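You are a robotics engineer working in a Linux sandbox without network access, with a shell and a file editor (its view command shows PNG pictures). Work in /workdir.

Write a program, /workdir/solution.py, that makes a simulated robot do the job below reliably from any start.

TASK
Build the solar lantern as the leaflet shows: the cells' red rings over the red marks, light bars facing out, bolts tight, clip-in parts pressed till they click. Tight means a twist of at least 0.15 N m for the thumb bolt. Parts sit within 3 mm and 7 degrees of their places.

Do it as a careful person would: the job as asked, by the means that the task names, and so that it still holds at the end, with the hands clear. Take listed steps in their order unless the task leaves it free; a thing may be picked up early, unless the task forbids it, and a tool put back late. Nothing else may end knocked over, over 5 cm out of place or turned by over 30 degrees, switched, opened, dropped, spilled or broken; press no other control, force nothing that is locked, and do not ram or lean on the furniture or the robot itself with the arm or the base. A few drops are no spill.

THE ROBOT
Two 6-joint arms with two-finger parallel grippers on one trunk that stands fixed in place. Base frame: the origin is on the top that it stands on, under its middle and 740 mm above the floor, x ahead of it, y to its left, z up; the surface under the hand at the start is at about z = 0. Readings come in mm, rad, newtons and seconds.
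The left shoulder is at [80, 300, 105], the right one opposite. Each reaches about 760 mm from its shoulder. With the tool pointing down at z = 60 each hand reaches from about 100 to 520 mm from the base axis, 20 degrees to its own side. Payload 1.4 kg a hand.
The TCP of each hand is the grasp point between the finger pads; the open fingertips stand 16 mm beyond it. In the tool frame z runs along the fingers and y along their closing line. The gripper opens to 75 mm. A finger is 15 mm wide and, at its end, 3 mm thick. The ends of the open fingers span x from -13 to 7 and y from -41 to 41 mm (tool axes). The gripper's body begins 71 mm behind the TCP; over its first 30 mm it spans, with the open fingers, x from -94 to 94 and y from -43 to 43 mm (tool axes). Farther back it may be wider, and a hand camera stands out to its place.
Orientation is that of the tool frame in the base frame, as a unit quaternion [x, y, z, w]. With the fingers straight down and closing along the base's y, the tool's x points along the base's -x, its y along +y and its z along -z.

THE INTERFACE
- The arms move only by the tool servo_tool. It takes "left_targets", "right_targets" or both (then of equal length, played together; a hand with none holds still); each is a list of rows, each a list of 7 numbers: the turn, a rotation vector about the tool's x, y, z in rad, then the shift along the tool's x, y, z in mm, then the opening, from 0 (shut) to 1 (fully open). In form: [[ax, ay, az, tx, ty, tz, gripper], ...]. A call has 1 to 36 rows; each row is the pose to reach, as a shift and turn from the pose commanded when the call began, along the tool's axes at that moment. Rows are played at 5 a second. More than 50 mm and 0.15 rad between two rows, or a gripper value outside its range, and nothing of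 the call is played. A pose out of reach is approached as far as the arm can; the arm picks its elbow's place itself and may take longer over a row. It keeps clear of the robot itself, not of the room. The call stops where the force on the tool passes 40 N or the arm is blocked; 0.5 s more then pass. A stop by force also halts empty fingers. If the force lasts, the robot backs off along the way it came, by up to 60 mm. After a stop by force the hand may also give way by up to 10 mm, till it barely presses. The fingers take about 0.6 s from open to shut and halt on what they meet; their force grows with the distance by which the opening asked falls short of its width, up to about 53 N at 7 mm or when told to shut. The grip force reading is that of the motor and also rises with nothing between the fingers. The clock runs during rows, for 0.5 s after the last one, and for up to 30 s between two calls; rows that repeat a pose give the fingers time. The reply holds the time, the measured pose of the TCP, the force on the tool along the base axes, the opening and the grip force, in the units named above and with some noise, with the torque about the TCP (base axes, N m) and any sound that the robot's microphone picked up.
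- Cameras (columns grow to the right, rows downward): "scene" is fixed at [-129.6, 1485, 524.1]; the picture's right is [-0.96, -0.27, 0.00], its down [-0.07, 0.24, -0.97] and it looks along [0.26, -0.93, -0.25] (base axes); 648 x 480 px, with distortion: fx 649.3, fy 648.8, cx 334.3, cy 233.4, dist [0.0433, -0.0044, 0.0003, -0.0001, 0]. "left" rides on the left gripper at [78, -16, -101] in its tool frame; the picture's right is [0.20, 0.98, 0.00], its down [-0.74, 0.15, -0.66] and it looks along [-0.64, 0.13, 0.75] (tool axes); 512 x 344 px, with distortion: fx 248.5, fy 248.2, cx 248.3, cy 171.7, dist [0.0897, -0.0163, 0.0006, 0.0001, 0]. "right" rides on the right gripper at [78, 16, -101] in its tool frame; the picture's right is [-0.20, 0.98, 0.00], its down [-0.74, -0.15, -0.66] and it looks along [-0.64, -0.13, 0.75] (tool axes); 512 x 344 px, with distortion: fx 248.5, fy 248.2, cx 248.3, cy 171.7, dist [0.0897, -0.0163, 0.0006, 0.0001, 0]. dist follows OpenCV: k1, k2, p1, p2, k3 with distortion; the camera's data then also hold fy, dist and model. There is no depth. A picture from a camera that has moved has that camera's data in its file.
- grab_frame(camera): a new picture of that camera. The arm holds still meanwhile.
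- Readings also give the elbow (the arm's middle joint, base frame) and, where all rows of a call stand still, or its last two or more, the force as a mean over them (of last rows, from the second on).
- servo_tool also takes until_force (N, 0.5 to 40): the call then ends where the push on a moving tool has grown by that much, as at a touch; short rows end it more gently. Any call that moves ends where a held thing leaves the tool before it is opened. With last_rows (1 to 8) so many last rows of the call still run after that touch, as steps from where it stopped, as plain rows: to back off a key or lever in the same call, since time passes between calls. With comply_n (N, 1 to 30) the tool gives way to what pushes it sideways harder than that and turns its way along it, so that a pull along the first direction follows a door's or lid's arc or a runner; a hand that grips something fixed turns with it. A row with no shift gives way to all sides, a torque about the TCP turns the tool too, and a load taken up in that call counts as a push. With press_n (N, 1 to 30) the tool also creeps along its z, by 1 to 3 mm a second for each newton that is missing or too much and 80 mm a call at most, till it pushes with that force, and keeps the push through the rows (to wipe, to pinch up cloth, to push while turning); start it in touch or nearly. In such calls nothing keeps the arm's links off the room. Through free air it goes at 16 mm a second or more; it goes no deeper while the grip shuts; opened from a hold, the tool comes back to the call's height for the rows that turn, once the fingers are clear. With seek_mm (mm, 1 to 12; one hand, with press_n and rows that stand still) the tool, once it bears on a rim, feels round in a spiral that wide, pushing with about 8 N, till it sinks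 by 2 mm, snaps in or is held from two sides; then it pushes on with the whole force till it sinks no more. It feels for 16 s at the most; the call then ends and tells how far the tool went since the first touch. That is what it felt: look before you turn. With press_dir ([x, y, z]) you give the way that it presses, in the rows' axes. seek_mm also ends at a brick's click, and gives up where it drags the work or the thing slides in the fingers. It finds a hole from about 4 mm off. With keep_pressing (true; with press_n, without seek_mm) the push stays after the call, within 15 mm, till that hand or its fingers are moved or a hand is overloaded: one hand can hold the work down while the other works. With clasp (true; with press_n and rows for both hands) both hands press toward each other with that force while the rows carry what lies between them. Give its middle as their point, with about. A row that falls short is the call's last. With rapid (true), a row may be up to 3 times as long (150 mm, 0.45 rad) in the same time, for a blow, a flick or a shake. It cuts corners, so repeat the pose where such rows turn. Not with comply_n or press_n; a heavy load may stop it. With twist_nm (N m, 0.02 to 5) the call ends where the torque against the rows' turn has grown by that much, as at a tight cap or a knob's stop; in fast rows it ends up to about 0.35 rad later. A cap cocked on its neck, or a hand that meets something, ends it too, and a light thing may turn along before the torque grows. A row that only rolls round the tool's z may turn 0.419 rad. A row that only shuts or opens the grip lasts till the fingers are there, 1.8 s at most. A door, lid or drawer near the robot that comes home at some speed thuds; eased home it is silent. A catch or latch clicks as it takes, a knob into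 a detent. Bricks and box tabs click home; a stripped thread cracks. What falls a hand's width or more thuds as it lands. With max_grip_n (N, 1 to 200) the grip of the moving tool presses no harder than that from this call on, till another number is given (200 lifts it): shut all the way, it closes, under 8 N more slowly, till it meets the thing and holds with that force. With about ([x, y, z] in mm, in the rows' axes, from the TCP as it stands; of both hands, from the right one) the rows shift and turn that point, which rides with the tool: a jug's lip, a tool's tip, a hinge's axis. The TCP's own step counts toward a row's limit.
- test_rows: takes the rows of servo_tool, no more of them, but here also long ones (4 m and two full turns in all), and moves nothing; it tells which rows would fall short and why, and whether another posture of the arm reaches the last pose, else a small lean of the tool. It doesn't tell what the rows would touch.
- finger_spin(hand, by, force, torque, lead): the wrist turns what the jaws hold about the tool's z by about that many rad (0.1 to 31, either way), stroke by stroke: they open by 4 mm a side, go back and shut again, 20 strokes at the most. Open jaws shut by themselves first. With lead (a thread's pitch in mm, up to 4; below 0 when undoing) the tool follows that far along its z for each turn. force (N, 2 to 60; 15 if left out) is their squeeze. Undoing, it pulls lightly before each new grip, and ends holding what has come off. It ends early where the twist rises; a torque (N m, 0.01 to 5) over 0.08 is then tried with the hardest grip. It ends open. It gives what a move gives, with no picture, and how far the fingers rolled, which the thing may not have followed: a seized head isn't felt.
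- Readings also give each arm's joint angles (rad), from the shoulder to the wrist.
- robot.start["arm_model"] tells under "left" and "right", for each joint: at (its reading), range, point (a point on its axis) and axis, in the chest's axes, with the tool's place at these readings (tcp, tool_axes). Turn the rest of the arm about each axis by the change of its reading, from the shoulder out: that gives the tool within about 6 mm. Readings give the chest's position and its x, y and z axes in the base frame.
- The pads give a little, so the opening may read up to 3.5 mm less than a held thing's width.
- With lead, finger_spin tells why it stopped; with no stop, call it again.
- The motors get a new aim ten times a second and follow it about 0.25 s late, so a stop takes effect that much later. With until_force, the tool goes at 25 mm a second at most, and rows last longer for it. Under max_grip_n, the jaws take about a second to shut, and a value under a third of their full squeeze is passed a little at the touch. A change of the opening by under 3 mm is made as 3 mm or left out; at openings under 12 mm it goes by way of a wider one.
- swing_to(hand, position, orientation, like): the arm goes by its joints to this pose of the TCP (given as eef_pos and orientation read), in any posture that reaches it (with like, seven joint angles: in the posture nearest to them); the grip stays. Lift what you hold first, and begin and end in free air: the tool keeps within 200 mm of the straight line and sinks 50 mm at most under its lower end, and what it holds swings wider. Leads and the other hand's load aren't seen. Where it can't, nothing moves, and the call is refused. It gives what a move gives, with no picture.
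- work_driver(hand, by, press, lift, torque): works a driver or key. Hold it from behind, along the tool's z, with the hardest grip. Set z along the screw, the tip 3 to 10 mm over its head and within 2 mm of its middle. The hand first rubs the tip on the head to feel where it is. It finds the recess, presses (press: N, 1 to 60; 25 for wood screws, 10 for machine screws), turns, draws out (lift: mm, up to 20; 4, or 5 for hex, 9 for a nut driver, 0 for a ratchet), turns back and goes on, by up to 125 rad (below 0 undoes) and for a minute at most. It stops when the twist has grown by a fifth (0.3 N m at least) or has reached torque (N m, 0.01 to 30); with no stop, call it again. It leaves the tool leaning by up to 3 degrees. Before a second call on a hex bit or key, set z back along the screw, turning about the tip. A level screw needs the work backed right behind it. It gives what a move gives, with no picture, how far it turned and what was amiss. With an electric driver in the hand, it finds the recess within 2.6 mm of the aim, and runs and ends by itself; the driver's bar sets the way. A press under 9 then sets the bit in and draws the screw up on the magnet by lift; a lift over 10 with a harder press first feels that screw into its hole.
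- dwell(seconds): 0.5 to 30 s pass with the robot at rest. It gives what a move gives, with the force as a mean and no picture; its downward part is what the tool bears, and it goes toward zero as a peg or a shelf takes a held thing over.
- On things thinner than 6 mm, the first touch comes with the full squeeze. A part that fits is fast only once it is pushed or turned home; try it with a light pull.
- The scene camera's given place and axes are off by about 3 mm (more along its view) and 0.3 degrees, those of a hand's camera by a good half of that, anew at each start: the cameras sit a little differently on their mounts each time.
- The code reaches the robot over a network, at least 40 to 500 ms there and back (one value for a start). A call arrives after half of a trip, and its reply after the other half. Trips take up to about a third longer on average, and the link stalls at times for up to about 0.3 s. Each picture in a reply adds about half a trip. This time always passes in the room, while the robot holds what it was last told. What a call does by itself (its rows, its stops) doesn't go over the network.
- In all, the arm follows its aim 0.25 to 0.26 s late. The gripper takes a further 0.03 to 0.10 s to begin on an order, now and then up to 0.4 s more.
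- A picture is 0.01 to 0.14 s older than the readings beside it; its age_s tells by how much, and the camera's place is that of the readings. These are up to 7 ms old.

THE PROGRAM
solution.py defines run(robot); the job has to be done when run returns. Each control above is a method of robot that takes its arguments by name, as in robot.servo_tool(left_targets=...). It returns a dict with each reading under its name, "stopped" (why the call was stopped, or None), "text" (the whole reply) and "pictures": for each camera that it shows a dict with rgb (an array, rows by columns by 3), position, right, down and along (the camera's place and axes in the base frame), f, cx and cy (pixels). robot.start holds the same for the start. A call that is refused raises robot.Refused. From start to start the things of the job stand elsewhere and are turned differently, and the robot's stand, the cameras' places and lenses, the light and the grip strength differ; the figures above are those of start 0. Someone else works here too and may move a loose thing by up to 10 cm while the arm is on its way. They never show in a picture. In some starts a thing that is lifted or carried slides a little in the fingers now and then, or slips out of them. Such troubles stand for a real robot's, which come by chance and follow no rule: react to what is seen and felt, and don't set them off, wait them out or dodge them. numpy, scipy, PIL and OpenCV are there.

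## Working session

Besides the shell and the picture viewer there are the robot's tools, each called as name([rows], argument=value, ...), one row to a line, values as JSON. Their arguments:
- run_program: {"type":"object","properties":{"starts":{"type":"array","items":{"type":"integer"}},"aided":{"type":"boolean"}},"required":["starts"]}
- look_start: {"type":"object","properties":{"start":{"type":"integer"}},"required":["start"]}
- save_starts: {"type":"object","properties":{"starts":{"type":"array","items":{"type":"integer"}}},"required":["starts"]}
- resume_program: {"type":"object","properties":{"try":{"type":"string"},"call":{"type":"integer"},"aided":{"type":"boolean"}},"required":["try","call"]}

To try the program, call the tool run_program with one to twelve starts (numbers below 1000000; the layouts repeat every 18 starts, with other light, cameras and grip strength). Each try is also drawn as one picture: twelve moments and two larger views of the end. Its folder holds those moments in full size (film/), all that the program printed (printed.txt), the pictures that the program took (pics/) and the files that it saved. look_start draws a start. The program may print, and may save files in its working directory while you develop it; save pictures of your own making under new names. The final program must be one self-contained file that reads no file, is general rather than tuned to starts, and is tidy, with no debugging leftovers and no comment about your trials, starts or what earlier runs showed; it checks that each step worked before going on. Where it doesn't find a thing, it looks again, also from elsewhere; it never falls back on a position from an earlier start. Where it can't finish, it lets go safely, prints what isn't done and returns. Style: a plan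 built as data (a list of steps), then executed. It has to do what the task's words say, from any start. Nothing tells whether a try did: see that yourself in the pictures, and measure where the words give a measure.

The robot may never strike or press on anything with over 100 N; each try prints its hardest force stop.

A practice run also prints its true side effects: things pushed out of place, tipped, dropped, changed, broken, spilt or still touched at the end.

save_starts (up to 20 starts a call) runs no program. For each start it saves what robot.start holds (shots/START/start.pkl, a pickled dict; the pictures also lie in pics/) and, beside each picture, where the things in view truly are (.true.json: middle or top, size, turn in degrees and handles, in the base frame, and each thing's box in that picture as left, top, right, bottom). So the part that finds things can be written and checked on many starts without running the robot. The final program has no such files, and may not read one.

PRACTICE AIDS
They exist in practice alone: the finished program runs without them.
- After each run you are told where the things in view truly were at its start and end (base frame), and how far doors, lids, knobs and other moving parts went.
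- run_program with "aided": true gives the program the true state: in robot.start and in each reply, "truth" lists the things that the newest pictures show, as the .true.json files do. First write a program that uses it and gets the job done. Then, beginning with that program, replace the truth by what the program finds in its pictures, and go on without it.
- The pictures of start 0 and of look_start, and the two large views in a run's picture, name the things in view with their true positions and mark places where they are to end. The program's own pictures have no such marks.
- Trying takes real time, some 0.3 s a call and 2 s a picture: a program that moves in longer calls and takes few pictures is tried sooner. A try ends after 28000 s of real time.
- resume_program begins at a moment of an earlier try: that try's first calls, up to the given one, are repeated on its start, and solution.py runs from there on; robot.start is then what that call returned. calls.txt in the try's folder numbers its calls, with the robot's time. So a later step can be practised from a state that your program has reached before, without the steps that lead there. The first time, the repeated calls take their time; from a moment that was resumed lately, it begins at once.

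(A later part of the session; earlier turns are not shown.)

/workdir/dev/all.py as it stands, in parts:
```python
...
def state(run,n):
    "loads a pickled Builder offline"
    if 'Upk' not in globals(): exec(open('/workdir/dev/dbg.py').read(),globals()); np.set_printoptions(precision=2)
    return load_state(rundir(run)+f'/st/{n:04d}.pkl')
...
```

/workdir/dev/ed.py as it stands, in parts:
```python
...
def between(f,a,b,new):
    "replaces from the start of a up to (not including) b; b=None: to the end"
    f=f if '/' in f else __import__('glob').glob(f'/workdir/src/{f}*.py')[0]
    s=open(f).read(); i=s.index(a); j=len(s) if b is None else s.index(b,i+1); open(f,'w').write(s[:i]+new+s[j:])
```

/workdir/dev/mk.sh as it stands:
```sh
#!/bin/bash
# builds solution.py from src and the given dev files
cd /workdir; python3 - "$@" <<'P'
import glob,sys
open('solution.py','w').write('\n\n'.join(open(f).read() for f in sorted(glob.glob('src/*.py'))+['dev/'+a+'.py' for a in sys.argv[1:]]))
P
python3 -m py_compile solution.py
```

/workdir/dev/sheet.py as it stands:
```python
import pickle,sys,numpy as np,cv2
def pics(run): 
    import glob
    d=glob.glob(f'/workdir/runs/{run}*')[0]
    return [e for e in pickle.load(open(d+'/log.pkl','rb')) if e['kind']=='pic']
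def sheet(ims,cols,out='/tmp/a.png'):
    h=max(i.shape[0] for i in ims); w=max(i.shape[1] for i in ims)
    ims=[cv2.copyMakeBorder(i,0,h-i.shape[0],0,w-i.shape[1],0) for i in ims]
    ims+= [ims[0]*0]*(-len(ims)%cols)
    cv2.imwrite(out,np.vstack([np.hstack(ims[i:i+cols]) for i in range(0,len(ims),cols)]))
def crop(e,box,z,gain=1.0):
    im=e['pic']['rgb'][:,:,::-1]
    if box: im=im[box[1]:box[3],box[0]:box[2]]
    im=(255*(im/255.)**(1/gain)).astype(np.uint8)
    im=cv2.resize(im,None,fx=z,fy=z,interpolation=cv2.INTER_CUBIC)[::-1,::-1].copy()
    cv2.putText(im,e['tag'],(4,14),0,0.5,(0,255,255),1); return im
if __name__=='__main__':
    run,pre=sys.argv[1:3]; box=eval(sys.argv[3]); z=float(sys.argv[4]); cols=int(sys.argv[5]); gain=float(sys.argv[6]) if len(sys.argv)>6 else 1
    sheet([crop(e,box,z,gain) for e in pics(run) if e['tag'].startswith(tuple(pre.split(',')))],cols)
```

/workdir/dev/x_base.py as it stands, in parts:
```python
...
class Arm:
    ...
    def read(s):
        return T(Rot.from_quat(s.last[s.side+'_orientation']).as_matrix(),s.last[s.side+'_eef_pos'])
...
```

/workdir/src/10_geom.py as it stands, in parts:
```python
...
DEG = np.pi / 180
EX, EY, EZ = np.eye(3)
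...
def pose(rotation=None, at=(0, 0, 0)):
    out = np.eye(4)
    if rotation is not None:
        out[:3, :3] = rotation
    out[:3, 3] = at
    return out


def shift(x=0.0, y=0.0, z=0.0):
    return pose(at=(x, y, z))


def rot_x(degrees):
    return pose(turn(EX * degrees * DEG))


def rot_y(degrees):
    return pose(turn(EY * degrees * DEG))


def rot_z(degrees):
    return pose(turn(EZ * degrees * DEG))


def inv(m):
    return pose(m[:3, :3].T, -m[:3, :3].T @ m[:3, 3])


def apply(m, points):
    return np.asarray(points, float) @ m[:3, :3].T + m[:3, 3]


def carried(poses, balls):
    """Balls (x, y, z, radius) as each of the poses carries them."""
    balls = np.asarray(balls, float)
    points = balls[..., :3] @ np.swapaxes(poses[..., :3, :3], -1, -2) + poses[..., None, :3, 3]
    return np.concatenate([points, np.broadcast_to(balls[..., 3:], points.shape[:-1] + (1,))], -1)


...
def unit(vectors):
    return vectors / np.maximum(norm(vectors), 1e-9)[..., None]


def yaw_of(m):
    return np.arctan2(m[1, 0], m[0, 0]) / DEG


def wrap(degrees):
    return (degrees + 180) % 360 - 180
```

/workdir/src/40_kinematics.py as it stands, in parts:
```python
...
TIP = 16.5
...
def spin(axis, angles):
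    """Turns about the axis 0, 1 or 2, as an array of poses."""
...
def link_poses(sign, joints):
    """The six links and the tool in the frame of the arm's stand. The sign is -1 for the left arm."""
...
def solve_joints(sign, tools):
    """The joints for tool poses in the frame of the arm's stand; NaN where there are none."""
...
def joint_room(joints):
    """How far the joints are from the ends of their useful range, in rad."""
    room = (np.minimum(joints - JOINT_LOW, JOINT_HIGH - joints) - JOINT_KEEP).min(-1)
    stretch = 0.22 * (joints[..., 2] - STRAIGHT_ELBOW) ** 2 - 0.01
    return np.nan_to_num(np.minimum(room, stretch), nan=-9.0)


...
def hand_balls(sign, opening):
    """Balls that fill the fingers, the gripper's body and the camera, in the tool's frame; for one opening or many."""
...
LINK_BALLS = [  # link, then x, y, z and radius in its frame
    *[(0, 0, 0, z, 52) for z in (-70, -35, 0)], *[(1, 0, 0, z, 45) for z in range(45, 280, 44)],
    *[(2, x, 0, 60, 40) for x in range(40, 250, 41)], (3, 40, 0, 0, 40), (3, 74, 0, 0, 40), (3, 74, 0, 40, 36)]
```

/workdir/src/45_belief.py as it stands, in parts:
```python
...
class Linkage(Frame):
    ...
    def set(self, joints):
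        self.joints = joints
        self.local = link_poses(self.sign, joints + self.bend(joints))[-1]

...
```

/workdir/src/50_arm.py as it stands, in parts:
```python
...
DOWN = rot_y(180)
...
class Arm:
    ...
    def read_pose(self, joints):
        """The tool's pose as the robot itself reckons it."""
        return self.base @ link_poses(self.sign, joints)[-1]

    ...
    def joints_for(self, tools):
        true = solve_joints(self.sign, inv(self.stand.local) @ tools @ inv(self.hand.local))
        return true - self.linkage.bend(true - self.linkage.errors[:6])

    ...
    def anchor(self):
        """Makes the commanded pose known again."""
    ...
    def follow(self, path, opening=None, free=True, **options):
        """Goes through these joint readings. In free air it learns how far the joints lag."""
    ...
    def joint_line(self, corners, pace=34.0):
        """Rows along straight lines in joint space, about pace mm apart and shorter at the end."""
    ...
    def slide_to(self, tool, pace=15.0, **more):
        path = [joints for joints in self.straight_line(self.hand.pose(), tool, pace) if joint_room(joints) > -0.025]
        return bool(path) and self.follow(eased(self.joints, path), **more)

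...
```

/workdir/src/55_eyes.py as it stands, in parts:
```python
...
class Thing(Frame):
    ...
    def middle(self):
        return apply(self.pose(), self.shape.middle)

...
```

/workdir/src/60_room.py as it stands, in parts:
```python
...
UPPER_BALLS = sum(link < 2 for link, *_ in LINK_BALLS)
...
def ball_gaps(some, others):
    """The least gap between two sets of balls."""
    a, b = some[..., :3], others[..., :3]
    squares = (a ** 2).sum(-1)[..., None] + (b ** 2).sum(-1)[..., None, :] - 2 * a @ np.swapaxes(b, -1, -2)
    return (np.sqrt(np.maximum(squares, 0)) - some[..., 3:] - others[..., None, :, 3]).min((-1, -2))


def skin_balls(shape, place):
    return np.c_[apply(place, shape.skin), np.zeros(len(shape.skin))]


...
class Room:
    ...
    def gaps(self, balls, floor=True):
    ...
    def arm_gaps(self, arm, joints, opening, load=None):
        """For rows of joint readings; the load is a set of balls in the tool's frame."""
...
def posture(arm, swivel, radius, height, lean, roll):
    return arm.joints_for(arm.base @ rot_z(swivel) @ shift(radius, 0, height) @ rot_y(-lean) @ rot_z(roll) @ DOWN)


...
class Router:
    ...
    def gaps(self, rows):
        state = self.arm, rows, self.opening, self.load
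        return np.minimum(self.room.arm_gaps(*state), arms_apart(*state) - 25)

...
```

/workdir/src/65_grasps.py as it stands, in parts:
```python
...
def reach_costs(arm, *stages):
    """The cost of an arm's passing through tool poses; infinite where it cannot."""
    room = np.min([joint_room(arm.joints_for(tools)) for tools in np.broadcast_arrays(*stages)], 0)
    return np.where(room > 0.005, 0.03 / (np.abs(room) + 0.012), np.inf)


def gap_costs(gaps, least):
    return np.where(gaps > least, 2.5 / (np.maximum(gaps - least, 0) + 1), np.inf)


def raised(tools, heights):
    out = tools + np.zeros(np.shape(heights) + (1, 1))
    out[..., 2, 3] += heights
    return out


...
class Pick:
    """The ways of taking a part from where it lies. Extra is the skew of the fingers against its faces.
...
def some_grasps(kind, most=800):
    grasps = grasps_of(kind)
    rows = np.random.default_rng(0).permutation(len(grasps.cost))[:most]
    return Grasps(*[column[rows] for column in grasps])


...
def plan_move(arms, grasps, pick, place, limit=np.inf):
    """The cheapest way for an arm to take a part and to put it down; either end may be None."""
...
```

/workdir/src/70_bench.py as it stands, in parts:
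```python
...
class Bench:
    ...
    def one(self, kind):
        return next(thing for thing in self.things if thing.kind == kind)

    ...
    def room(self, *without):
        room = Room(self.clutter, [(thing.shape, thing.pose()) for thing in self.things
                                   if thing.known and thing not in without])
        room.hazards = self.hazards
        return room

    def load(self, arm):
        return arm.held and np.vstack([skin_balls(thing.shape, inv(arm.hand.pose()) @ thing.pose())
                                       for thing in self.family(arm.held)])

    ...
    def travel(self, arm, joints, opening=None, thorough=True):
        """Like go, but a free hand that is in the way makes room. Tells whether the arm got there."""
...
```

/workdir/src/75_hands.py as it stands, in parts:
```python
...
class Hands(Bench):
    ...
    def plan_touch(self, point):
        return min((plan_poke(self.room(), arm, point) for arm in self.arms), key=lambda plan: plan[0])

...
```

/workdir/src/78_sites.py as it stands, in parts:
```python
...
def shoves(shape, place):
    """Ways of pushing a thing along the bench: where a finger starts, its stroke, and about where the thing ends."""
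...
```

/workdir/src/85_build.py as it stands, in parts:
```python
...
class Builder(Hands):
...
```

```bash
cd /workdir && cat src/70_bench.py; sed -n 120,240p src/60_room.py
```

```text
# ---------------------------------------------------------------- looking about and getting about

SURVEY = {  # swivel, radius and roll of each hand for the first look at the bench
    'left': [(45, 230, -50), (15, 290, 0), (30, 290, 50), (15, 230, 50), (-30, 170, -50), (-60, 230, 50), (-45, 290, 100)],
    'right': [(-30, 170, -50), (0, 230, -100), (15, 170, -50), (45, 290, -100), (15, 290, 0), (30, 230, 50), (-15, 170, 100)],
}
LOOSE_KINDS = ('deck', 'foot', 'roof', 'tray', 'pillar rack', 'bar rack', 'handle', 'disc', 'globe', 'core', 'stopper', 'knob')
IN_SEAT, ASKEW = spread_of(0.5, 0.5, 0.4, 0.7, 0.7, 1), spread_of(2, 2, 2, 3, 3, 3)
HALF_TURN = rot_z(180)


class Trouble(Exception):
    """The job cannot go on."""


class Bench:
    """The robot with all that it knows of the bench."""

    def __init__(self, robot):
        self.robot, self.belief, self.clutter = robot, Belief(), Clutter()
        left, right = self.arms = [Arm(robot, self.belief, side) for side in SURVEY]
        left.other, right.other = right, left
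        self.things = [Thing(self.belief, kind) for kind in LOOSE_KINDS]
        for holder in [self.one(kind) for kind in SEATS]:
            for kind, seat in SEATS[holder.kind]:
                self.things.append(Thing(self.belief, kind))
                self.things[-1].put(holder, seat, IN_SEAT)
                self.things[-1].homes = [(holder, seat)]
        for kind, seat in SPARE_SEATS.items():
            self.one(kind).homes = [(self.one('tray'), seat)]
        self.eyes = Eyes(self.belief, self.things)
        self.hazards, self.marks = [], []

    def one(self, kind):
        return next(thing for thing in self.things if thing.kind == kind)

    def family(self, thing):
        """A thing and all that it carries."""
        return [thing] + [each for other in self.things if other.parent is thing for each in self.family(other)]

    def lose(self, thing):
        for each in self.family(thing):
            each.known = False
        thing.lose()

    def room(self, *without):
        room = Room(self.clutter, [(thing.shape, thing.pose()) for thing in self.things
                                   if thing.known and thing not in without])
        room.hazards = self.hazards
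        return room

    def load(self, arm):
        return arm.held and np.vstack([skin_balls(thing.shape, inv(arm.hand.pose()) @ thing.pose())
                                       for thing in self.family(arm.held)])

    @staticmethod
    def rest_posture(arm, swivel=25):
        return posture(arm, -swivel * arm.sign, 210, 200, 20, 0)

    def go(self, arm, joints, opening, thorough):
        """Takes an arm to some joint readings round all that is known. None tells that there is no way."""
        room = self.room(*self.family(arm.held) if arm.held else ())
        route = Router(room, arm, joints, arm.width if arm.held else max(opening, arm.opening), self.load(arm)).find(thorough)
        if route is None:
            return None
        if arm.adrift:
            arm.anchor()
        return arm.follow(arm.joint_line(route), opening) and norm((arm.joints - joints) * SWEEP) < 15

    def park(self, arm, swivel=25):
        rest = self.rest_posture(arm, swivel)
        return norm(arm.joints - rest) > 0.1 and self.go(arm, rest, arm.opening, True) is not None

    def travel(self, arm, joints, opening=None, thorough=True):
        """Like go, but a free hand that is in the way makes room. Tells whether the arm got there."""
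        opening = arm.opening if opening is None else opening
        for count in range(3):
            arrived = self.go(arm, joints, opening, thorough and count > 0)
            if arrived:
                return True
            made_room = not arm.other.held and self.park(arm.other, 60 if count else 25)
            if arrived is None and not made_room and (count or not thorough):
                break
        return False

    def snap(self, arm):
        reply = self.robot.grab_frame(camera=arm.side)
        for each in self.arms:
            each.settle()
        return View(arm, reply['pictures'][arm.side])

    def view_of(self, arm, points, **wishes):
        """Takes a free hand's camera to where it sees some points. Gives the picture, or None."""
        for count, joints in enumerate(itertools.islice(viewpoints(self.room(), arm, points, **wishes), 6)):
            if self.travel(arm, joints, 0, thorough=count == 3):
                return self.snap(arm)
        return None

    def look_over(self):
        """Pictures of the whole bench, before anything is known of it."""
        views = []
        for arm in self.arms:
            arm.anchor()
            arm.follow(arm.joint_line([arm.joints, posture(arm, arm.sign * arm.joints[0] / DEG, 240, 200, 15, 0)]), 0)
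        for arm in self.arms:
            for swivel, radius, roll in SURVEY[arm.side]:
                arm.follow(arm.joint_line([arm.joints, posture(arm, swivel, radius, 200, 15, roll)]))
                views.append(self.snap(arm))
            arm.follow(arm.joint_line([arm.joints, self.rest_posture(arm)]))
        return views

    def survey(self):
        views = self.look_over()
        for arm in self.arms:
            self.eyes.gauge(arm, np.mean([view.picture.rgb for view in views if view.arm is arm], 0), 0, (16, 12, 8, 5, 3))
            self.eyes.gauge(arm, self.robot.start['pictures'][arm.side]['rgb'], self.robot.start[arm.side + '_gripper_width'],
                            (8, 6, 4, 3))
        for kind in LOOSE_KINDS:
            self.find(views, self.one(kind), anyhow=False)
        for view in views:
            self.clutter.note(view, self.things)
        for thing in self.things:
            if thing.known:
                self.read_details(views, thing)
        return views

    def looks_of(self, thing):
        """A lantern shows its topmost plate, and a holder that has been half emptied shows its own grey."""
        family = self.family(thing)
        plates = [each for each in family[1:] if each.looks.paint == 'green']
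        if plates:
            spot = apply(inv(thing.pose()) @ plates[-1].pose(), plates[-1].looks.spot)
            return thing.looks._replace(paint='green', spot=spot, area=5000)
        if len(family) <= len(SEATS.get(thing.kind, ())):
            return thing.looks._replace(paint='grey', spot=thing.shape.high * EZ, area=3.5 * thing.shape.high[:2].prod())
        return thing.looks

    def find(self, views, thing, anyhow):
        """Looks in some pictures for a thing with all that it carries, lying as usual or anyhow."""
        for holder, seat in thing.homes:
            if holder.known:
                before = self.belief.save()
                thing.put(holder, seat, IN_SEAT)
                thing.known = True
                scores = [self.eyes.observe(view, thing, shaken=ASKEW) or 0 for view in self.eyes.best_views(views, thing, 3)]
                if scores and np.mean(scores) > 0.5:
                    return True
                self.belief.restore(before)
        family, own = self.family(thing), (thing.shape, thing.looks)
        thing.looks = self.looks_of(thing)
        thing.shape = Shape(*[solid.moved(inv(thing.pose()) @ each.pose()) for each in family for solid in each.shape.solids],
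                            bevel=thing.shape.bevel)
        for each in family:
            each.known = False
        found = self.eyes.find(views, thing, thing.looks.rests[:None if anyhow else 1], anyhow and len(family) == 1)
        thing.shape, thing.looks = own
        for each in family:
            each.known = found
        return found

    def search_views(self, near):
        """Pictures of one patch of the bench after another, wherever a lost thing is then the likeliest to be."""
        spots = np.array(list(itertools.product(*[range(low, high, 30) for low, high in BENCH_AREA.T], [22.0])))
        ranges = cdist(spots, [arm.base[:3, 3] for arm in self.arms]).min(1)
        odds = 0.02 * (ranges > 65) * np.exp(-(ranges / 480) ** 4)
        if near is None:
            odds *= np.where(self.clutter.is_bare(spots), 0.2, 1)
        else:
            odds += 1 / (1 + (norm(spots[:, :2] - near[:2]) / 80) ** 2) ** 2
        apart, eyes = cdist(spots, spots), []
        for count in range(24):
            patch = np.flatnonzero(apart[np.argmax(np.exp(-(apart / 90) ** 2) @ odds)] < 125)
            points = spots[self.eyes.dice.choice(patch, 24, p=odds[patch] / odds[patch].sum())]
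            odds[patch] *= 0.7
            for arm in sorted(self.arms, key=lambda arm: norm(arm.base[:3, 3] - points.mean(0))):
                view = not arm.held and self.view_of(arm, points, span=min(230 + 25 * count, 290), pitch=58, unlike=eyes[-2:])
                if view:
                    eyes.append(view.camera()[:3, 3])
                    odds[view.shows(spots, self.room().scene, 20) & (norm(spots - eyes[-1]) < 430)] *= 0.25
                    yield view
                    break

    def locate(self, thing):
        """Looks for a thing from one place after another, and keeps off the places where it may stand."""
        if thing.last_seen is not None:
            height = max((each.pose()[2, 3] - thing.pose()[2, 3] + each.shape.high[2]) for each in self.family(thing))
            self.hazards = [(Shape(rod('dark', 200 + 2 * thing.shape.reach, 0, height)), shift(*thing.last_seen[:2]))]
        views = []
        for view in self.search_views(thing.last_seen):
            views.append(view)
            if not self.find(views[-3:], thing, anyhow=True):
                continue
            points = apply(thing.pose(), spread_over(thing.shape.skin, 30))
            views += filter(None, [self.view_of(view.arm, points, span=210, pitch=48, unlike=[view.camera()[:3, 3]])])
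            if self.find(views[-3:], thing, anyhow=True):
                self.read_details(views, thing)
                for each in self.family(thing):
                    self.clutter.excuse(each)
                break
        self.hazards = []
        return thing.known

    def read_details(self, views, thing):
        """Settles which way round a thing lies, and where the foot has its red marks. Tells whether it was mistaken."""
        if thing.kind == 'deck':
            thing.lead += sum(self.eyes.port_lead(view, thing) for view in self.eyes.best_views(views, thing, 3))
        if thing.kind in ('cell', 'bar'):
            turned, lead = self.eyes.prefer(views, thing, [(thing.shape, UPRIGHT), (thing.shape, HALF_TURN)])
            thing.lead += -lead if turned else lead
        if thing.lead < -0.02:
            thing.turn_about(HALF_TURN)
            thing.lead *= -1
            return True
        if thing.kind == 'foot' and len(self.family(thing)) == 1:
            self.marks = []
            for y in CELL_YS:
                places = [(CELL_X + way * MARK_OFFSET, y) for way in (1, -1)]
                self.marks.append(places[self.eyes.prefer(views, thing, [(foot_shape([xy]), UPRIGHT) for xy in places])[0]])
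            thing.shape = foot_shape(self.marks)
        return False

    def __init__(self, room, arm, end, opening, load=None):
        self.room, self.arm, self.opening, self.load = room, arm, opening, load
        self.ends = np.array([arm.joints, end])
        self.at_ends = self.gaps(self.ends)

    def gaps(self, rows):
        state = self.arm, rows, self.opening, self.load
        return np.minimum(self.room.arm_gaps(*state), arms_apart(*state) - 25)

    def are_clear(self, rows, margin):
        """Near the route's ends less than the margin will do."""
        allowed = self.at_ends - 2 + 0.1 * norm((rows[:, None] - self.ends) * SWEEP)
        return self.gaps(rows) >= np.minimum(allowed.min(1), margin)

    def advance(self, start, end, margin):
        """How far a straight line is clear: its last clear row, and whether that is its end."""
        rows = np.linspace(start, end, 3 + int(norm((end - start) * SWEEP) / 18))
        clear = self.are_clear(rows, margin)
        return (end, True) if clear.all() else (rows[max(np.argmin(clear) - 1, 0)], False)

    def through(self, points, margin):
        """The shortest route by way of some of the points."""
        nodes = np.vstack([self.ends, np.array(points)[self.are_clear(np.array(points), margin)]])
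        costs, clear = norm((nodes[:, None] - nodes) * SWEEP) + 60, set()
        for _ in range(70):
            before = dijkstra(costs, indices=0, return_predecessors=True)[1]
            if before[1] < 0:
                break
            chain = [1]
            while chain[0]:
                chain.insert(0, before[chain[0]])
            for a, b in zip(chain, chain[1:]):
                if (a, b) not in clear and not self.advance(nodes[a], nodes[b], margin)[1]:
                    costs[a, b] = costs[b, a] = np.inf
                    break
                clear.add((a, b))
            else:
                return list(nodes[chain])
        return None

    def explore(self, margin):
        """Grows a tree of routes from either end toward random postures till the two meet."""
        dice, cloud = np.random.default_rng(0), some_postures(self.arm.sign)
        trees = [[[end]] for end in self.ends]
        for count in range(260):
            root, chains = self.ends[count % 2], [None, None]
            target = root + (dice.choice(cloud) - root) * dice.uniform(0.2, 1) * (dice.random(6) < 0.75)
            for side in (count % 2, 1 - count % 2):
                chain = min(trees[side], key=lambda chain: norm((chain[-1] - target) * SWEEP))
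                target, arrived = self.advance(chain[-1], target, margin)
                chains[side] = chain + [target]
                trees[side].append(chains[side])
            if arrived:
                points = chains[0][1:] + chains[1][-2:0:-1]
                return self.through(points, margin) or [self.ends[0], *points, self.ends[1]]
        return None

    def find(self, thorough):
        apart = arms_apart(self.arm, self.ends, self.opening, self.load)
        if apart[1] < min(30, apart[0] - 1) and not self.arm.other.held:
            return None
        points, route = waypoints(self.arm, *self.ends), None
        for margin in (16.0, 9.0, 4.0):
            route = route or self.through(points, margin)
        for margin in (9.0, 4.0) if thorough else ():
            route = route or self.explore(margin)
        return route


@functools.cache
def some_postures(sign):
    """A fixed cloud of joint readings with the hand looking down or outward."""
    swivel, radius, height, lean, side, roll = np.random.default_rng(0).uniform(
        (-110, 110, 50, -15, -35, -112), (110, 560, 400, 85, 35, 112), (90000, 6)).T
    tools = spin(2, swivel * DEG) @ spin(1, -lean * DEG) @ spin(0, side * DEG) @ spin(2, roll * DEG) @ DOWN
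    tools[:, :3, 3] = np.c_[radius * np.cos(swivel * DEG), radius * np.sin(swivel * DEG), height]
    joints = solve_joints(sign, tools)
    return joints[joint_room(joints) > 0.03]


def viewpoints(room, arm, points, span=190, pitch=40, unlike=(), facing=None):
    """Joint readings from which an arm's camera sees some points well, the best first.

    It should look down on them by about pitch degrees, and from another side than the cameras that are unlike.
    A flat part is best seen aslant, from the side that it is facing."""
    joints = some_postures(arm.sign)
    middle = points.mean(0)
    joints = joints[np.abs(wrap(arm.sign * joints[:, 0] / DEG - yaw_of(pose(np.outer(middle - arm.base[:3, 3], EX))))) < 70]
    cameras = arm.pose_at(joints) @ arm.camera.local
    ahead = (middle - cameras[:, None, :3, 3]) @ cameras[:, :3, :3]
    rows = np.flatnonzero((ahead[:, 0, 2] > 0.75 * norm(ahead[:, 0])) & (norm(ahead[:, 0]) < 2.4 * span))
    joints, eyes = joints[rows], cameras[rows, :3, 3]
    ahead = (points - eyes[:, None]) @ cameras[rows, :3, :3]
    x, y = np.moveaxis(ahead[..., :2] / np.maximum(ahead[..., 2:], 1), -1, 0)
    shown = (np.abs(x) < 0.88) & (np.abs(y) < 0.6) & (np.abs(x) > 0.55 * (y + 0.24))
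    toward = unit(eyes - middle)
    costs = (6 * (1 - shown.mean(1)) + 2 * (x ** 2 + y ** 2).mean(1) + 3 * np.abs(np.log(norm(eyes - middle) / span))
             + ((np.arcsin(toward[:, 2]) / DEG - pitch) / 22) ** 2 + norm((joints - arm.joints) * SWEEP) / 900)
    for eye in unlike:
        costs += 3 * (toward @ unit(eye - middle)) ** 4
    if facing is not None:
        costs += ((np.abs(toward @ facing) - 0.63) / 0.21) ** 2 - 0.8 * np.sign(toward @ facing)
    others = arm.other.balls(arm.other.joints, arm.other.width)
    rows = np.argsort(costs)[:750]
    for batch in np.array_split(rows, 3) if len(rows) > 3 else ():
        batch = batch[arms_apart(arm, joints[batch], arm.opening) > 60]
        batch = batch[room.arm_gaps(arm, joints[batch], arm.opening) > 17][:70]
        for k in batch:
            rays, ranges = unit(points - eyes[k]), norm(points - eyes[k])
            along = np.clip(rays @ (others[:, :3] - eyes[k]).T, 0, ranges[:, None])
            hidden = (norm(eyes[k] + along[..., None] * rays[:, None] - others[:, :3]) < others[:, 3]).any(1)
            hidden |= trace(room.scene, eyes[k], rays)[0] < ranges - 12
            costs[k] += 9 * (hidden & shown[k]).mean()
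        yield from joints[batch[np.argsort(costs[batch])][:3]]
```

```bash
cd /workdir && grep -n "test_rows" -r dev/*.py | head -5; cat > dev/x_own.py <<'E'
def run(robot):
    b=Builder(robot); arm=b.arms[1]
    arm.anchor()
    arm.follow(arm.joint_line([arm.joints, posture(arm,0,150,60,-30,0)]),60)
    dice=np.random.default_rng(1); out=[]
    while len(out)<120:
        r,z,lean,side,roll,sw=dice.uniform((35,12,-55,-25,-100,-50),(110,40,-20,25,100,50))
        tool=arm.base@rot_z(sw)@shift(r,0,z)@rot_y(-lean)@rot_x(side)@rot_z(roll)@DOWN
        J=solve_joints(1,inv(arm.base)@tool)
        if joint_room(J)<0.01: continue
        path=arm.read_pose(np.linspace(arm.aim,J,4)[1:])
        rows=[[*t[3:].tolist(),*t[:3].tolist(),0.8] for t in map(twist_of,inv(arm.read_pose(arm.aim))@path)]
        try: text=robot.test_rows(right_targets=rows)['text']
        except robot.Refused as e: text='REF '+str(e)
        out.append((J,text))
    import pickle; pickle.dump(out,open('own.pkl','wb'))
    print(out[0][1]); print(out[1][1])
E
grep -n "def rot_x" src/10_geom.py; sed -n 1,60p src/10_geom.py
```

```text
dev/x_ho.py:12:        r=robot.test_rows(right_targets=[[0,0,0,0,0,3*k,0.3] for k in range(1,30)])
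44:def rot_x(degrees):
import contextlib
import copy
import functools
import itertools
import re
from collections import Counter, namedtuple

import cv2
import numpy as np
from scipy.linalg import block_diag
from scipy.ndimage import distance_transform_edt, gaussian_filter1d, map_coordinates
from scipy.sparse.csgraph import dijkstra
from scipy.spatial import ConvexHull
from scipy.spatial.distance import cdist
from scipy.spatial.transform import Rotation

# ---------------------------------------------------------------- geometry
# Lengths are in mm. Poses are 4 x 4 matrices. Twists are (shift, turn in rad).

DEG = np.pi / 180
EX, EY, EZ = np.eye(3)


def turn(vector):
    return cv2.Rodrigues(np.asarray(vector, float))[0]


def turn_of(rotation):
    return Rotation.from_matrix(rotation).as_rotvec()


def pose(rotation=None, at=(0, 0, 0)):
    out = np.eye(4)
    if rotation is not None:
        out[:3, :3] = rotation
    out[:3, 3] = at
    return out


def shift(x=0.0, y=0.0, z=0.0):
    return pose(at=(x, y, z))


def rot_x(degrees):
    return pose(turn(EX * degrees * DEG))


def rot_y(degrees):
    return pose(turn(EY * degrees * DEG))


def rot_z(degrees):
    return pose(turn(EZ * degrees * DEG))


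def inv(m):
    return pose(m[:3, :3].T, -m[:3, :3].T @ m[:3, 3])


def apply(m, points):
```

```bash
cd /workdir && dev/mk.sh x_own && echo ok
```

```text
ok
```

run_program(starts=[0], aided=true)

```text
start 0: the program ran to its end; ended at 28 s after 122 calls; force stops 0; side effects: ln stand tipped; ln bolt0 is still touched; picture: runs/031_start0/film.png
truly, at the start (base frame, mm): lantern foot middle [282.0, 14.0, 10.0], turned 174.0 degrees; dimmer board middle [207.0, 176.0, 37.0], turned -122.0 degrees; lantern deck middle [415.0, 238.0, 20.0], turned -84.0 degrees; lamp core middle [410.0, 117.0, 19.0], turned -119.0 degrees; light bar middle [373.0, -101.0, 29.0], turned -95.0 degrees; light bar middle [369.0, -143.0, 29.0], turned -95.0 degrees; light bar middle [365.0, -185.0, 29.0], turned -95.0 degrees; light bar middle [361.0, -227.0, 29.0], turned -95.0 degrees; mirror disc middle [206.0, -87.0, 9.0], turned -91.0 degrees; lantern pillar middle [452.0, -160.0, 54.0], turned -83.0 degrees; lantern pillar middle [459.0, -208.0, 54.0], turned -83.0 degrees; lantern roof middle [501.0, 213.0, 8.0], turned -92.0 degrees; lantern cell middle [235.0, 248.0, 16.0], turned -122.0 degrees; lantern cell middle [265.0, 229.0, 16.0], turned 58.0 degrees; port stopper middle [264.0, -134.0, 6.0], turned 24.0 degrees; thumb bolt middle [466.0, -258.0, 74.0], turned -82.0 degrees
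truly, at the end (base frame, mm): lantern foot middle [282.0, 14.0, 10.0], turned 174.0 degrees; dimmer board middle [207.0, 176.0, 37.0], turned -122.0 degrees; lantern deck middle [415.0, 238.0, 20.0], turned -84.0 degrees; lamp core middle [410.0, 117.0, 19.0], turned -119.0 degrees; light bar middle [373.0, -101.0, 29.0], turned -95.0 degrees; light bar middle [369.0, -143.0, 29.0], turned -95.0 degrees; light bar middle [365.0, -185.0, 29.0], turned -95.0 degrees; light bar middle [361.0, -227.0, 29.0], turned -95.0 degrees; lantern globe middle [196.0, -213.0, 37.0], turned -172.0 degrees; mirror disc middle [206.0, -87.0, 9.0], turned -91.0 degrees; lantern pillar middle [398.0, -163.0, 38.0], turned -89.0 degrees; lantern pillar middle [399.0, -211.0, 38.0], turned -89.0 degrees; lantern roof middle [501.0, 213.0, 8.0], turned -92.0 degrees; lantern cell middle [235.0, 248.0, 16.0], turned -122.0 degrees; lantern cell middle [265.0, 229.0, 16.0], turned 58.0 degrees; port stopper middle [264.0, -134.0, 6.0], turned 24.0 degrees
right hand would fall short: row 3 (row 3: the arm would meet the robot's body; short by 3.0 mm and 0.052 rad; no clear posture reaches the last pose from here; it does with the tool turned by [-0.07, 0.157, 0.192] rad about the base axes)
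every row is in reach
```

```bash
cd /workdir && cat > /tmp/a3.py <<'E'
exec(open('/workdir/dev/all.py').read())
out=pickle.load(open('/workdir/runs/031_start0/own.pkl','rb'))
J=np.array([o[0] for o in out]); bad=np.array(['meet' in o[1] for o in out]); print(bad.sum(), set(o[1][:70] for o in out))
L=link_poses(1,J); hand=carried(L[-1],hand_balls(1,60.))
def gap(balls):
    links=np.concatenate([carried(L[l],[b]) for l,*b in balls],-2); return ball_gaps(hand,links)
for name,balls in dict(old=LINK_BALLS[:UPPER_BALLS],low=[(0,0,0,z,36) for z in (-95,-75,-55,-35)]+[(0,10,0,0,44)]+LINK_BALLS[3:UPPER_BALLS],
   low2=[(0,0,0,z,36) for z in (-95,-75,-55,-35)]+[(0,20,y,0,36) for y in (-15,15)]+[(1,0,0,z,38) for z in range(45,280,44)]).items():
    g=gap(balls); o=np.argsort(g)
    print(name,' '.join(f'{g[i]:.0f}{"x" if bad[i] else ""}' for i in o if -25<g[i]<40))
E
python3 /tmp/a3.py
```

```text
82 {'right hand would fall short: row 2, 3 (row 2: the arm would meet the r', 'right hand would fall short: row 3 (row 3: the arm would meet the robo', 'every row is in reach'}
old -25x -24x -24x -24x -24x -24x -24x -23x -22x -22x -22x -21x -21x -21x -20x -19x -19x -19x -19x -19x -18x -18x -18x -17x -17x -17x -17x -17x -17x -16 -16x -16x -13x -11 -10x -9x -5x -5x -5 -4 -4 -4 -2x -2 0 1 3 4 5x 6 6x 6 6 6 7 8x 9x 11 11 12 12 12 13 13 13 13 14x 18 20 21 24 24 24 25 25 26 27 28 31 35
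low -24x -24x -23x -23x -22x -22x -22x -22x -21x -21x -20x -20x -19x -19x -19x -18x -18x -17x -16 -16x -16x -16x -15x -14x -14x -13x -13x -12x -12x -11x -11x -11x -11 -10x -10x -10x -10x -9x -8x -8x -7x -5x -5x -4 -4x -4x -4 -3x -3x -2x -1x -1x -1x 0 3x 3 6 6x 7x 10 12 12 12x 13 13 14 16 17x 19 21x 21 21x 21 22x 22 22 22 24 24 24 25 26x 27 28 28 29 29 30 30 32 33 34 37 39
low2 -25x -25x -23x -22x -22x -21x -20x -20x -20x -20x -19x -19x -19x -18x -18x -17x -17x -16x -15x -15x -15x -14x -14x -14x -13x -12x -12x -12x -11x -11x -11x -10x -10x -10x -10x -10x -9 -9x -9x -9x -8x -7x -6x -6x -5x -5x -5x -4x -4x -4 -3x -2x -1x -1x 2x 3 3 4x 6x 7 7x 10 10 11x 12 13 13 14x 16 18 19 19 20 20x 21 21 21x 22x 22 22 22 24 25 26x 27 27 29 29 29 30 31 32 32 33 37 37 37 39
```

```bash
cd /workdir && cat > /tmp/a4.py <<'E'
exec(open('/workdir/dev/all.py').read())
b=state('30:47',453); self=b
part=b.one('disc'); room, grasps = self.room(part), some_grasps(part.kind)
mid=part.middle()*(1,1,0)
for ang in range(0,360,15):
  way=rot_z(ang)[:3,0]
  for run_up in (10,):
   for length in (40,65,90):
    start=mid-(24.5+run_up)*way; stroke=(length+run_up-6)*way; goal=shift(*length*way)@part.pose()
    cost, arm, tool, _ = self.plan_touch(start + EZ)
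    if cost==np.inf: print(ang,'no touch'); break
    tools = raised(tool, 6), shift(*stroke) @ raised(tool, 6)
    m=plan_move(self.arms, grasps, Pick(room, part.kind, goal, 22), None, 12)
    print(ang,length,'%.1f'%cost,arm.sign,tool[:3,2],reach_costs(arm, tools[1]).round(1),room.gaps(skin_balls(part.shape, raised(goal, 1))[None], floor=False), room.arm_gaps(arm, arm.joints_for(np.linspace(*tools, 4)), 0.0), m and round(m.cost,1))
E
python3 /tmp/a4.py
```

```text
0 no touch
15 no touch
30 no touch
45 no touch
60 no touch
75 40 3.7 1 [-0.43  0.07 -0.9 ] 0.5 [20.] [ 7.29  2.99 -0.88 -2.74] None
75 65 3.7 1 [-0.43  0.07 -0.9 ] 0.5 [20.] [ 7.29  0.65 -3.08 -6.15] 3.6
75 90 3.7 1 [-0.43  0.07 -0.9 ] inf [20.] [  7.29  -1.24  -5.38 -13.63] 3.3
90 40 3.8 1 [-0.26  0.35 -0.9 ] 0.3 [20.] [  5.02  -7.92 -20.97 -34.15] None
90 65 3.8 1 [-0.26  0.35 -0.9 ] 0.4 [20.] [  5.02 -15.32 -35.96 -56.78] 7.0
90 90 3.8 1 [-0.26  0.35 -0.9 ] 0.5 [20.] [  5.02 -22.76 -51.05 -74.2 ] 3.4
105 40 3.2 1 [-0.26 -0.04 -0.96] inf [17.5] [  7.19   3.36  -6.41 -16.66] None
105 65 3.2 1 [-0.26 -0.04 -0.96] inf [11.03] [  7.19  -2.4  -18.13 -34.2 ] None
105 90 3.2 1 [-0.26 -0.04 -0.96] inf [4.56] [  7.19  -7.61 -29.87 -52.61] 7.3
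120 40 2.8 1 [-0.24 -0.11 -0.96] inf [7.85] [  7.19   2.12  -2.52 -12.57] None
120 65 2.8 1 [-0.24 -0.11 -0.96] inf [-4.] [  7.19  -0.88 -13.9  -29.86] None
120 90 2.8 1 [-0.24 -0.11 -0.96] inf [-4.] [  7.19  -3.43 -24.99 -46.94] None
135 40 2.5 1 [-0.27  0.03 -0.96] 0.7 [-0.81] [  7.06  -2.23 -12.14 -23.21] None
135 65 2.5 1 [-0.27  0.03 -0.96] inf [-4.] [  7.06  -8.11 -24.87 -43.17] None
135 90 2.5 1 [-0.27  0.03 -0.96] inf [-4.] [  7.06 -13.32 -38.37 -56.02] None
150 40 2.5 1 [-0.18  0.1  -0.98] inf [-4.] [  6.48  -7.73 -21.62 -34.79] None
150 65 2.5 1 [-0.18  0.1  -0.98] inf [-4.] [  6.48 -15.68 -36.48 -49.22] None
150 90 2.5 1 [-0.18  0.1  -0.98] inf [-4.] [  6.48 -23.48 -47.68 -48.61] None
165 40 2.1 1 [ 0.    0.34 -0.94] inf [-4.] [  6.89  -4.81 -16.41 -25.96] None
165 65 2.1 1 [ 0.    0.34 -0.94] inf [-4.] [  6.89 -11.58 -27.02 -45.35] None
165 90 2.1 1 [ 0.    0.34 -0.94] inf [-4.] [  6.89 -17.87 -39.19 -64.94] None
180 40 1.8 1 [-0.09  0.33 -0.94] inf [-4.] [  6.89   4.78  -4.97 -15.88] None
180 65 1.8 1 [-0.09  0.33 -0.94] inf [-4.] [  6.89  -0.99 -17.67 -37.39] None
180 90 1.8 1 [-0.09  0.33 -0.94] inf [-4.] [  6.89  -6.14 -31.92 -56.22] None
195 40 1.7 1 [-0.17  0.3  -0.94] 0.7 [-4.] [  6.89   3.58  -8.89 -21.26] None
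195 65 1.7 1 [-0.17  0.3  -0.94] inf [-4.] [  6.89  -3.51 -22.93 -41.37] None
195 90 1.7 1 [-0.17  0.3  -0.94] inf [-4.] [  6.89 -10.58 -36.51 -55.56] None
210 40 1.7 1 [-0.17  0.3  -0.94] 0.6 [-4.] [  6.89   4.85  -8.53 -21.99] None
210 65 1.7 1 [-0.17  0.3  -0.94] 0.8 [-4.] [  6.89  -2.74 -23.83 -44.85] None
210 90 1.7 1 [-0.17  0.3  -0.94] 0.9 [-4.] [  6.89 -10.36 -39.11 -65.5 ] None
225 40 1.6 1 [-0.24  0.24 -0.94] 0.4 [-4.] [  5.73  -7.59 -20.99 -34.43] None
225 65 1.6 1 [-0.24  0.24 -0.94] 0.4 [-4.] [  5.73 -15.19 -36.26 -57.1 ] None
225 90 1.6 1 [-0.24  0.24 -0.94] 0.4 [-4.] [  5.73 -22.82 -51.44 -72.43] None
240 40 2.5 1 [-0.25 -0.1  -0.96] 0.5 [1.] [  7.06   1.44 -11.99 -25.62] None
240 65 2.5 1 [-0.25 -0.1  -0.96] 1.0 [-4.] [  7.06  -6.16 -27.5  -49.2 ] None
240 90 2.5 1 [-0.25 -0.1  -0.96] 1.7 [-4.] [  7.06 -13.83 -43.22 -70.51] None
255 40 3.3 1 [-0.25 -0.1  -0.96] 0.5 [10.52] [  6.23   1.08 -11.9  -25.74] None
255 65 3.3 1 [-0.25 -0.1  -0.96] 0.5 [3.03] [  6.23  -5.95 -27.63 -49.17] None
255 90 3.3 1 [-0.25 -0.1  -0.96] 0.5 [-1.37] [  6.23 -13.78 -43.3  -69.11] None
270 40 5.1 1 [-0.34 -0.27 -0.9 ] 0.3 [20.] [ 3.19 -1.77 -3.55 -3.26] None
270 65 5.1 1 [-0.34 -0.27 -0.9 ] 0.3 [19.85] [  3.19  -3.2   -4.91 -23.2 ] 4.4
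270 90 5.1 1 [-0.34 -0.27 -0.9 ] 0.3 [20.] [  3.19  -3.52 -18.34 -39.72] 3.3
285 no touch
300 no touch
315 no touch
330 no touch
345 no touch
```

```bash
cd /workdir && cat > /tmp/e1.py <<'E'
exec(open('dev/ed.py').read())
between('65','def plan_poke(room, arm, point):',None,'''def touches(point):
    """Tool poses with the shut fingers' ends on a point, the spots that touch, and what their leaning costs."""
    heading, lean, side = np.meshgrid(np.arange(0, 360, 15), np.arange(-60, 61, 10), (0, 12, -12, 24, -24))
    tools = (spin(2, heading * DEG) @ spin(1, lean * DEG) @ spin(0, side * DEG) @ DOWN).reshape(-1, 4, 4)
    tips = np.c_[0.5 - 5.5 * np.tanh(12 * tools[:, 2, 0]), -2.6 * np.tanh(12 * tools[:, 2, 1]), np.full(len(tools), TIP)]
    tools[:, :3, 3] = point - np.einsum('nij,nj->ni', tools[:, :3, :3], tips)
    return tools, tips, 8 * (1 + tools[:, 2, 2]) + np.abs(side.ravel()) / 12


def best_touch(arm, costs, stages, rooms):
    """The least cost and its row, for tool poses that each pass through some stages, 6 mm higher and each in its room."""
    costs = costs + reach_costs(arm, *stages, raised(stages[0], 14))
    rows = np.argsort(costs)[:min(100 + 50 * len(stages), np.isfinite(costs).sum())]
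    if not len(rows):
        return np.inf, 0
    gaps = [room.arm_gaps(arm, arm.joints_for(raised(tools[rows], 6)), 0.0) for tools, room in zip(stages, rooms)]
    costs = costs[rows] + gap_costs(np.min(gaps, 0), 3)
    return costs.min(), rows[np.argmin(costs)]


def plan_poke(room, arm, point):
    """The best way of pressing down on a point with the shut fingers: cost, arm, tool pose and the touching spot."""
    tools, tips, costs = touches(point)
    cost, row = best_touch(arm, costs, [tools], [room])
    return cost, arm, tools[row], tips[row]


def plan_stroke(before, after, arm, point, stroke):
    """The best way of sweeping the shut fingers along the bench: cost, arm, first and last tool pose.

    The hand turns as its arm swivels. The room is one before the stroke and another once it has begun."""
    tools, _, costs = touches(point)
    first, last = (yaw_of(pose(np.outer(end - arm.base[:3, 3], EX))) for end in (point, point + stroke))
    stages = [shift(*point + share * stroke) @ rot_z(share * wrap(last - first)) @ shift(*-point) @ tools
              for share in np.linspace(0, 1, 4)]
    cost, row = best_touch(arm, costs, stages, [before] + 3 * [after])
    return cost, arm, stages[0][row], stages[-1][row]
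''')
E
cat dev/ed.py; grep -n "def yaw_of" -A4 src/10_geom.py;  grep -n "def wrap" -A4 src/10_geom.py; grep -n "plan_poke\|plan_touch" src/* dev/dbg.py
```

```text
def sub(f,a,b,c=1):
    f=f if '/' in f else __import__('glob').glob(f'/workdir/src/{f}*.py')[0]
    s=open(f).read(); assert a in s,(f,a); open(f,'w').write(s.replace(a,b) if c==0 else s.replace(a,b,c))
def between(f,a,b,new):
    "replaces from the start of a up to (not including) b; b=None: to the end"
    f=f if '/' in f else __import__('glob').glob(f'/workdir/src/{f}*.py')[0]
    s=open(f).read(); i=s.index(a); j=len(s) if b is None else s.index(b,i+1); open(f,'w').write(s[:i]+new+s[j:])
100:def yaw_of(m):
101-    return np.arctan2(m[1, 0], m[0, 0]) / DEG
102-
103-
104-def wrap(degrees):
104:def wrap(degrees):
105-    return (degrees + 180) % 360 - 180
106-
107-
src/65_grasps.py:271:def plan_poke(room, arm, point):
src/75_hands.py:187:    def plan_touch(self, point):
src/75_hands.py:188:        return min((plan_poke(self.room(), arm, point) for arm in self.arms), key=lambda plan: plan[0])
src/75_hands.py:192:        cost, arm, tool, tip = self.plan_touch(point)
src/85_build.py:171:            cost, arm, tool, _ = self.plan_touch(start + EZ)
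```

```bash
cd /workdir && cat >> /tmp/e1.py <<'E'
between('85','        for start, stroke, goal in shoves(part.shape, part.pose()):','                part.local = goal','''        for start, stroke, goal in shoves(part):
            if room.gaps(skin_balls(part.shape, raised(goal, 1))[None], floor=False) < 8:
                continue
            cost, arm, first, last = min((plan_stroke(self.room(), room, arm, start + EZ, stroke) for arm in self.arms),
                                         key=lambda plan: plan[0])
            if (cost < np.inf and plan_move(self.arms, grasps, Pick(room, part.kind, goal, 22), None, 12)
                    and self.travel(arm, arm.joints_for(raised(first, 14)), 0)):
                arm.slide_to(raised(first, 6), 3)
                arm.slide_to(raised(last, 6), 5, free=False)
                arm.slide_to(raised(shift(*-4 * unit(stroke)) @ arm.hand.pose(), 30), 8)
''')
between('78','def shoves(shape, place):','        side = np.cross(EZ, way)','''def shoves(thing):
    """Ways of pushing a thing along the bench: where a finger starts, its stroke, and about where the thing ends."""
    shape, place = thing.shape, thing.pose()
    middle = apply(place, shape.middle)
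    skin = apply(place, shape.skin) - middle
    ways = [sign * unit(axis * (1, 1, 0)) for axis in place[:3, :3].T if abs(axis[2]) < 0.5 for sign in (1, -1)]
    if not thing.looks.turns and abs(place[2, 2]) > 0.5:
        ways = spin(2, np.arange(0, 360, 20) * DEG)[:, :3, 0]
    for length, share, way, run_up in itertools.product((40, 65, 90), (0.75, -0.75, 0), ways, (12, 26)):
''')
E
python3 /tmp/e1.py && cat > /tmp/a4.py <<'E'
exec(open('/workdir/dev/all.py').read())
b=state('30:47',453); self=b
part=b.one('disc'); room, grasps = self.room(part), some_grasps(part.kind)
t0=time.time()
for start, stroke, goal in shoves(part):
    if room.gaps(skin_balls(part.shape, raised(goal, 1))[None], floor=False) < 8: continue
    cost, arm, first, last = min((plan_stroke(self.room(), room, arm, start + EZ, stroke) for arm in self.arms), key=lambda plan: plan[0])
    if cost<np.inf:
        m=plan_move(self.arms, grasps, Pick(room, part.kind, goal, 22), None, 12)
        print('%.0f s'%(time.time()-t0),start,stroke,round(cost,1),arm.sign,first[:3,2],m and round(m.cost,1))
E
python3 /tmp/a4.py
```

```text
Traceback (most recent call last):
  File "/tmp/a4.py", line 7, in <module>
    cost, arm, first, last = min((plan_stroke(self.room(), room, arm, start + EZ, stroke) for arm in self.arms), key=lambda plan: plan[0])
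                             ~~~^^^^^^^^^^^^^^^^^^^^^^^^^^^^^^^^^^^^^^^^^^^^^^^^^^^^^^^^^^^^^^^^^^^^^^^^^^^^^^^^^^^^^^^^^^^^^^^^^^^^^^^^^^
  File "/tmp/a4.py", line 7, in <genexpr>
    cost, arm, first, last = min((plan_stroke(self.room(), room, arm, start + EZ, stroke) for arm in self.arms), key=lambda plan: plan[0])
                                  ~~~~~~~~~~~^^^^^^^^^^^^^^^^^^^^^^^^^^^^^^^^^^^^^^^^^^^^
TypeError: plan_stroke() takes 4 positional arguments but 5 were given
```

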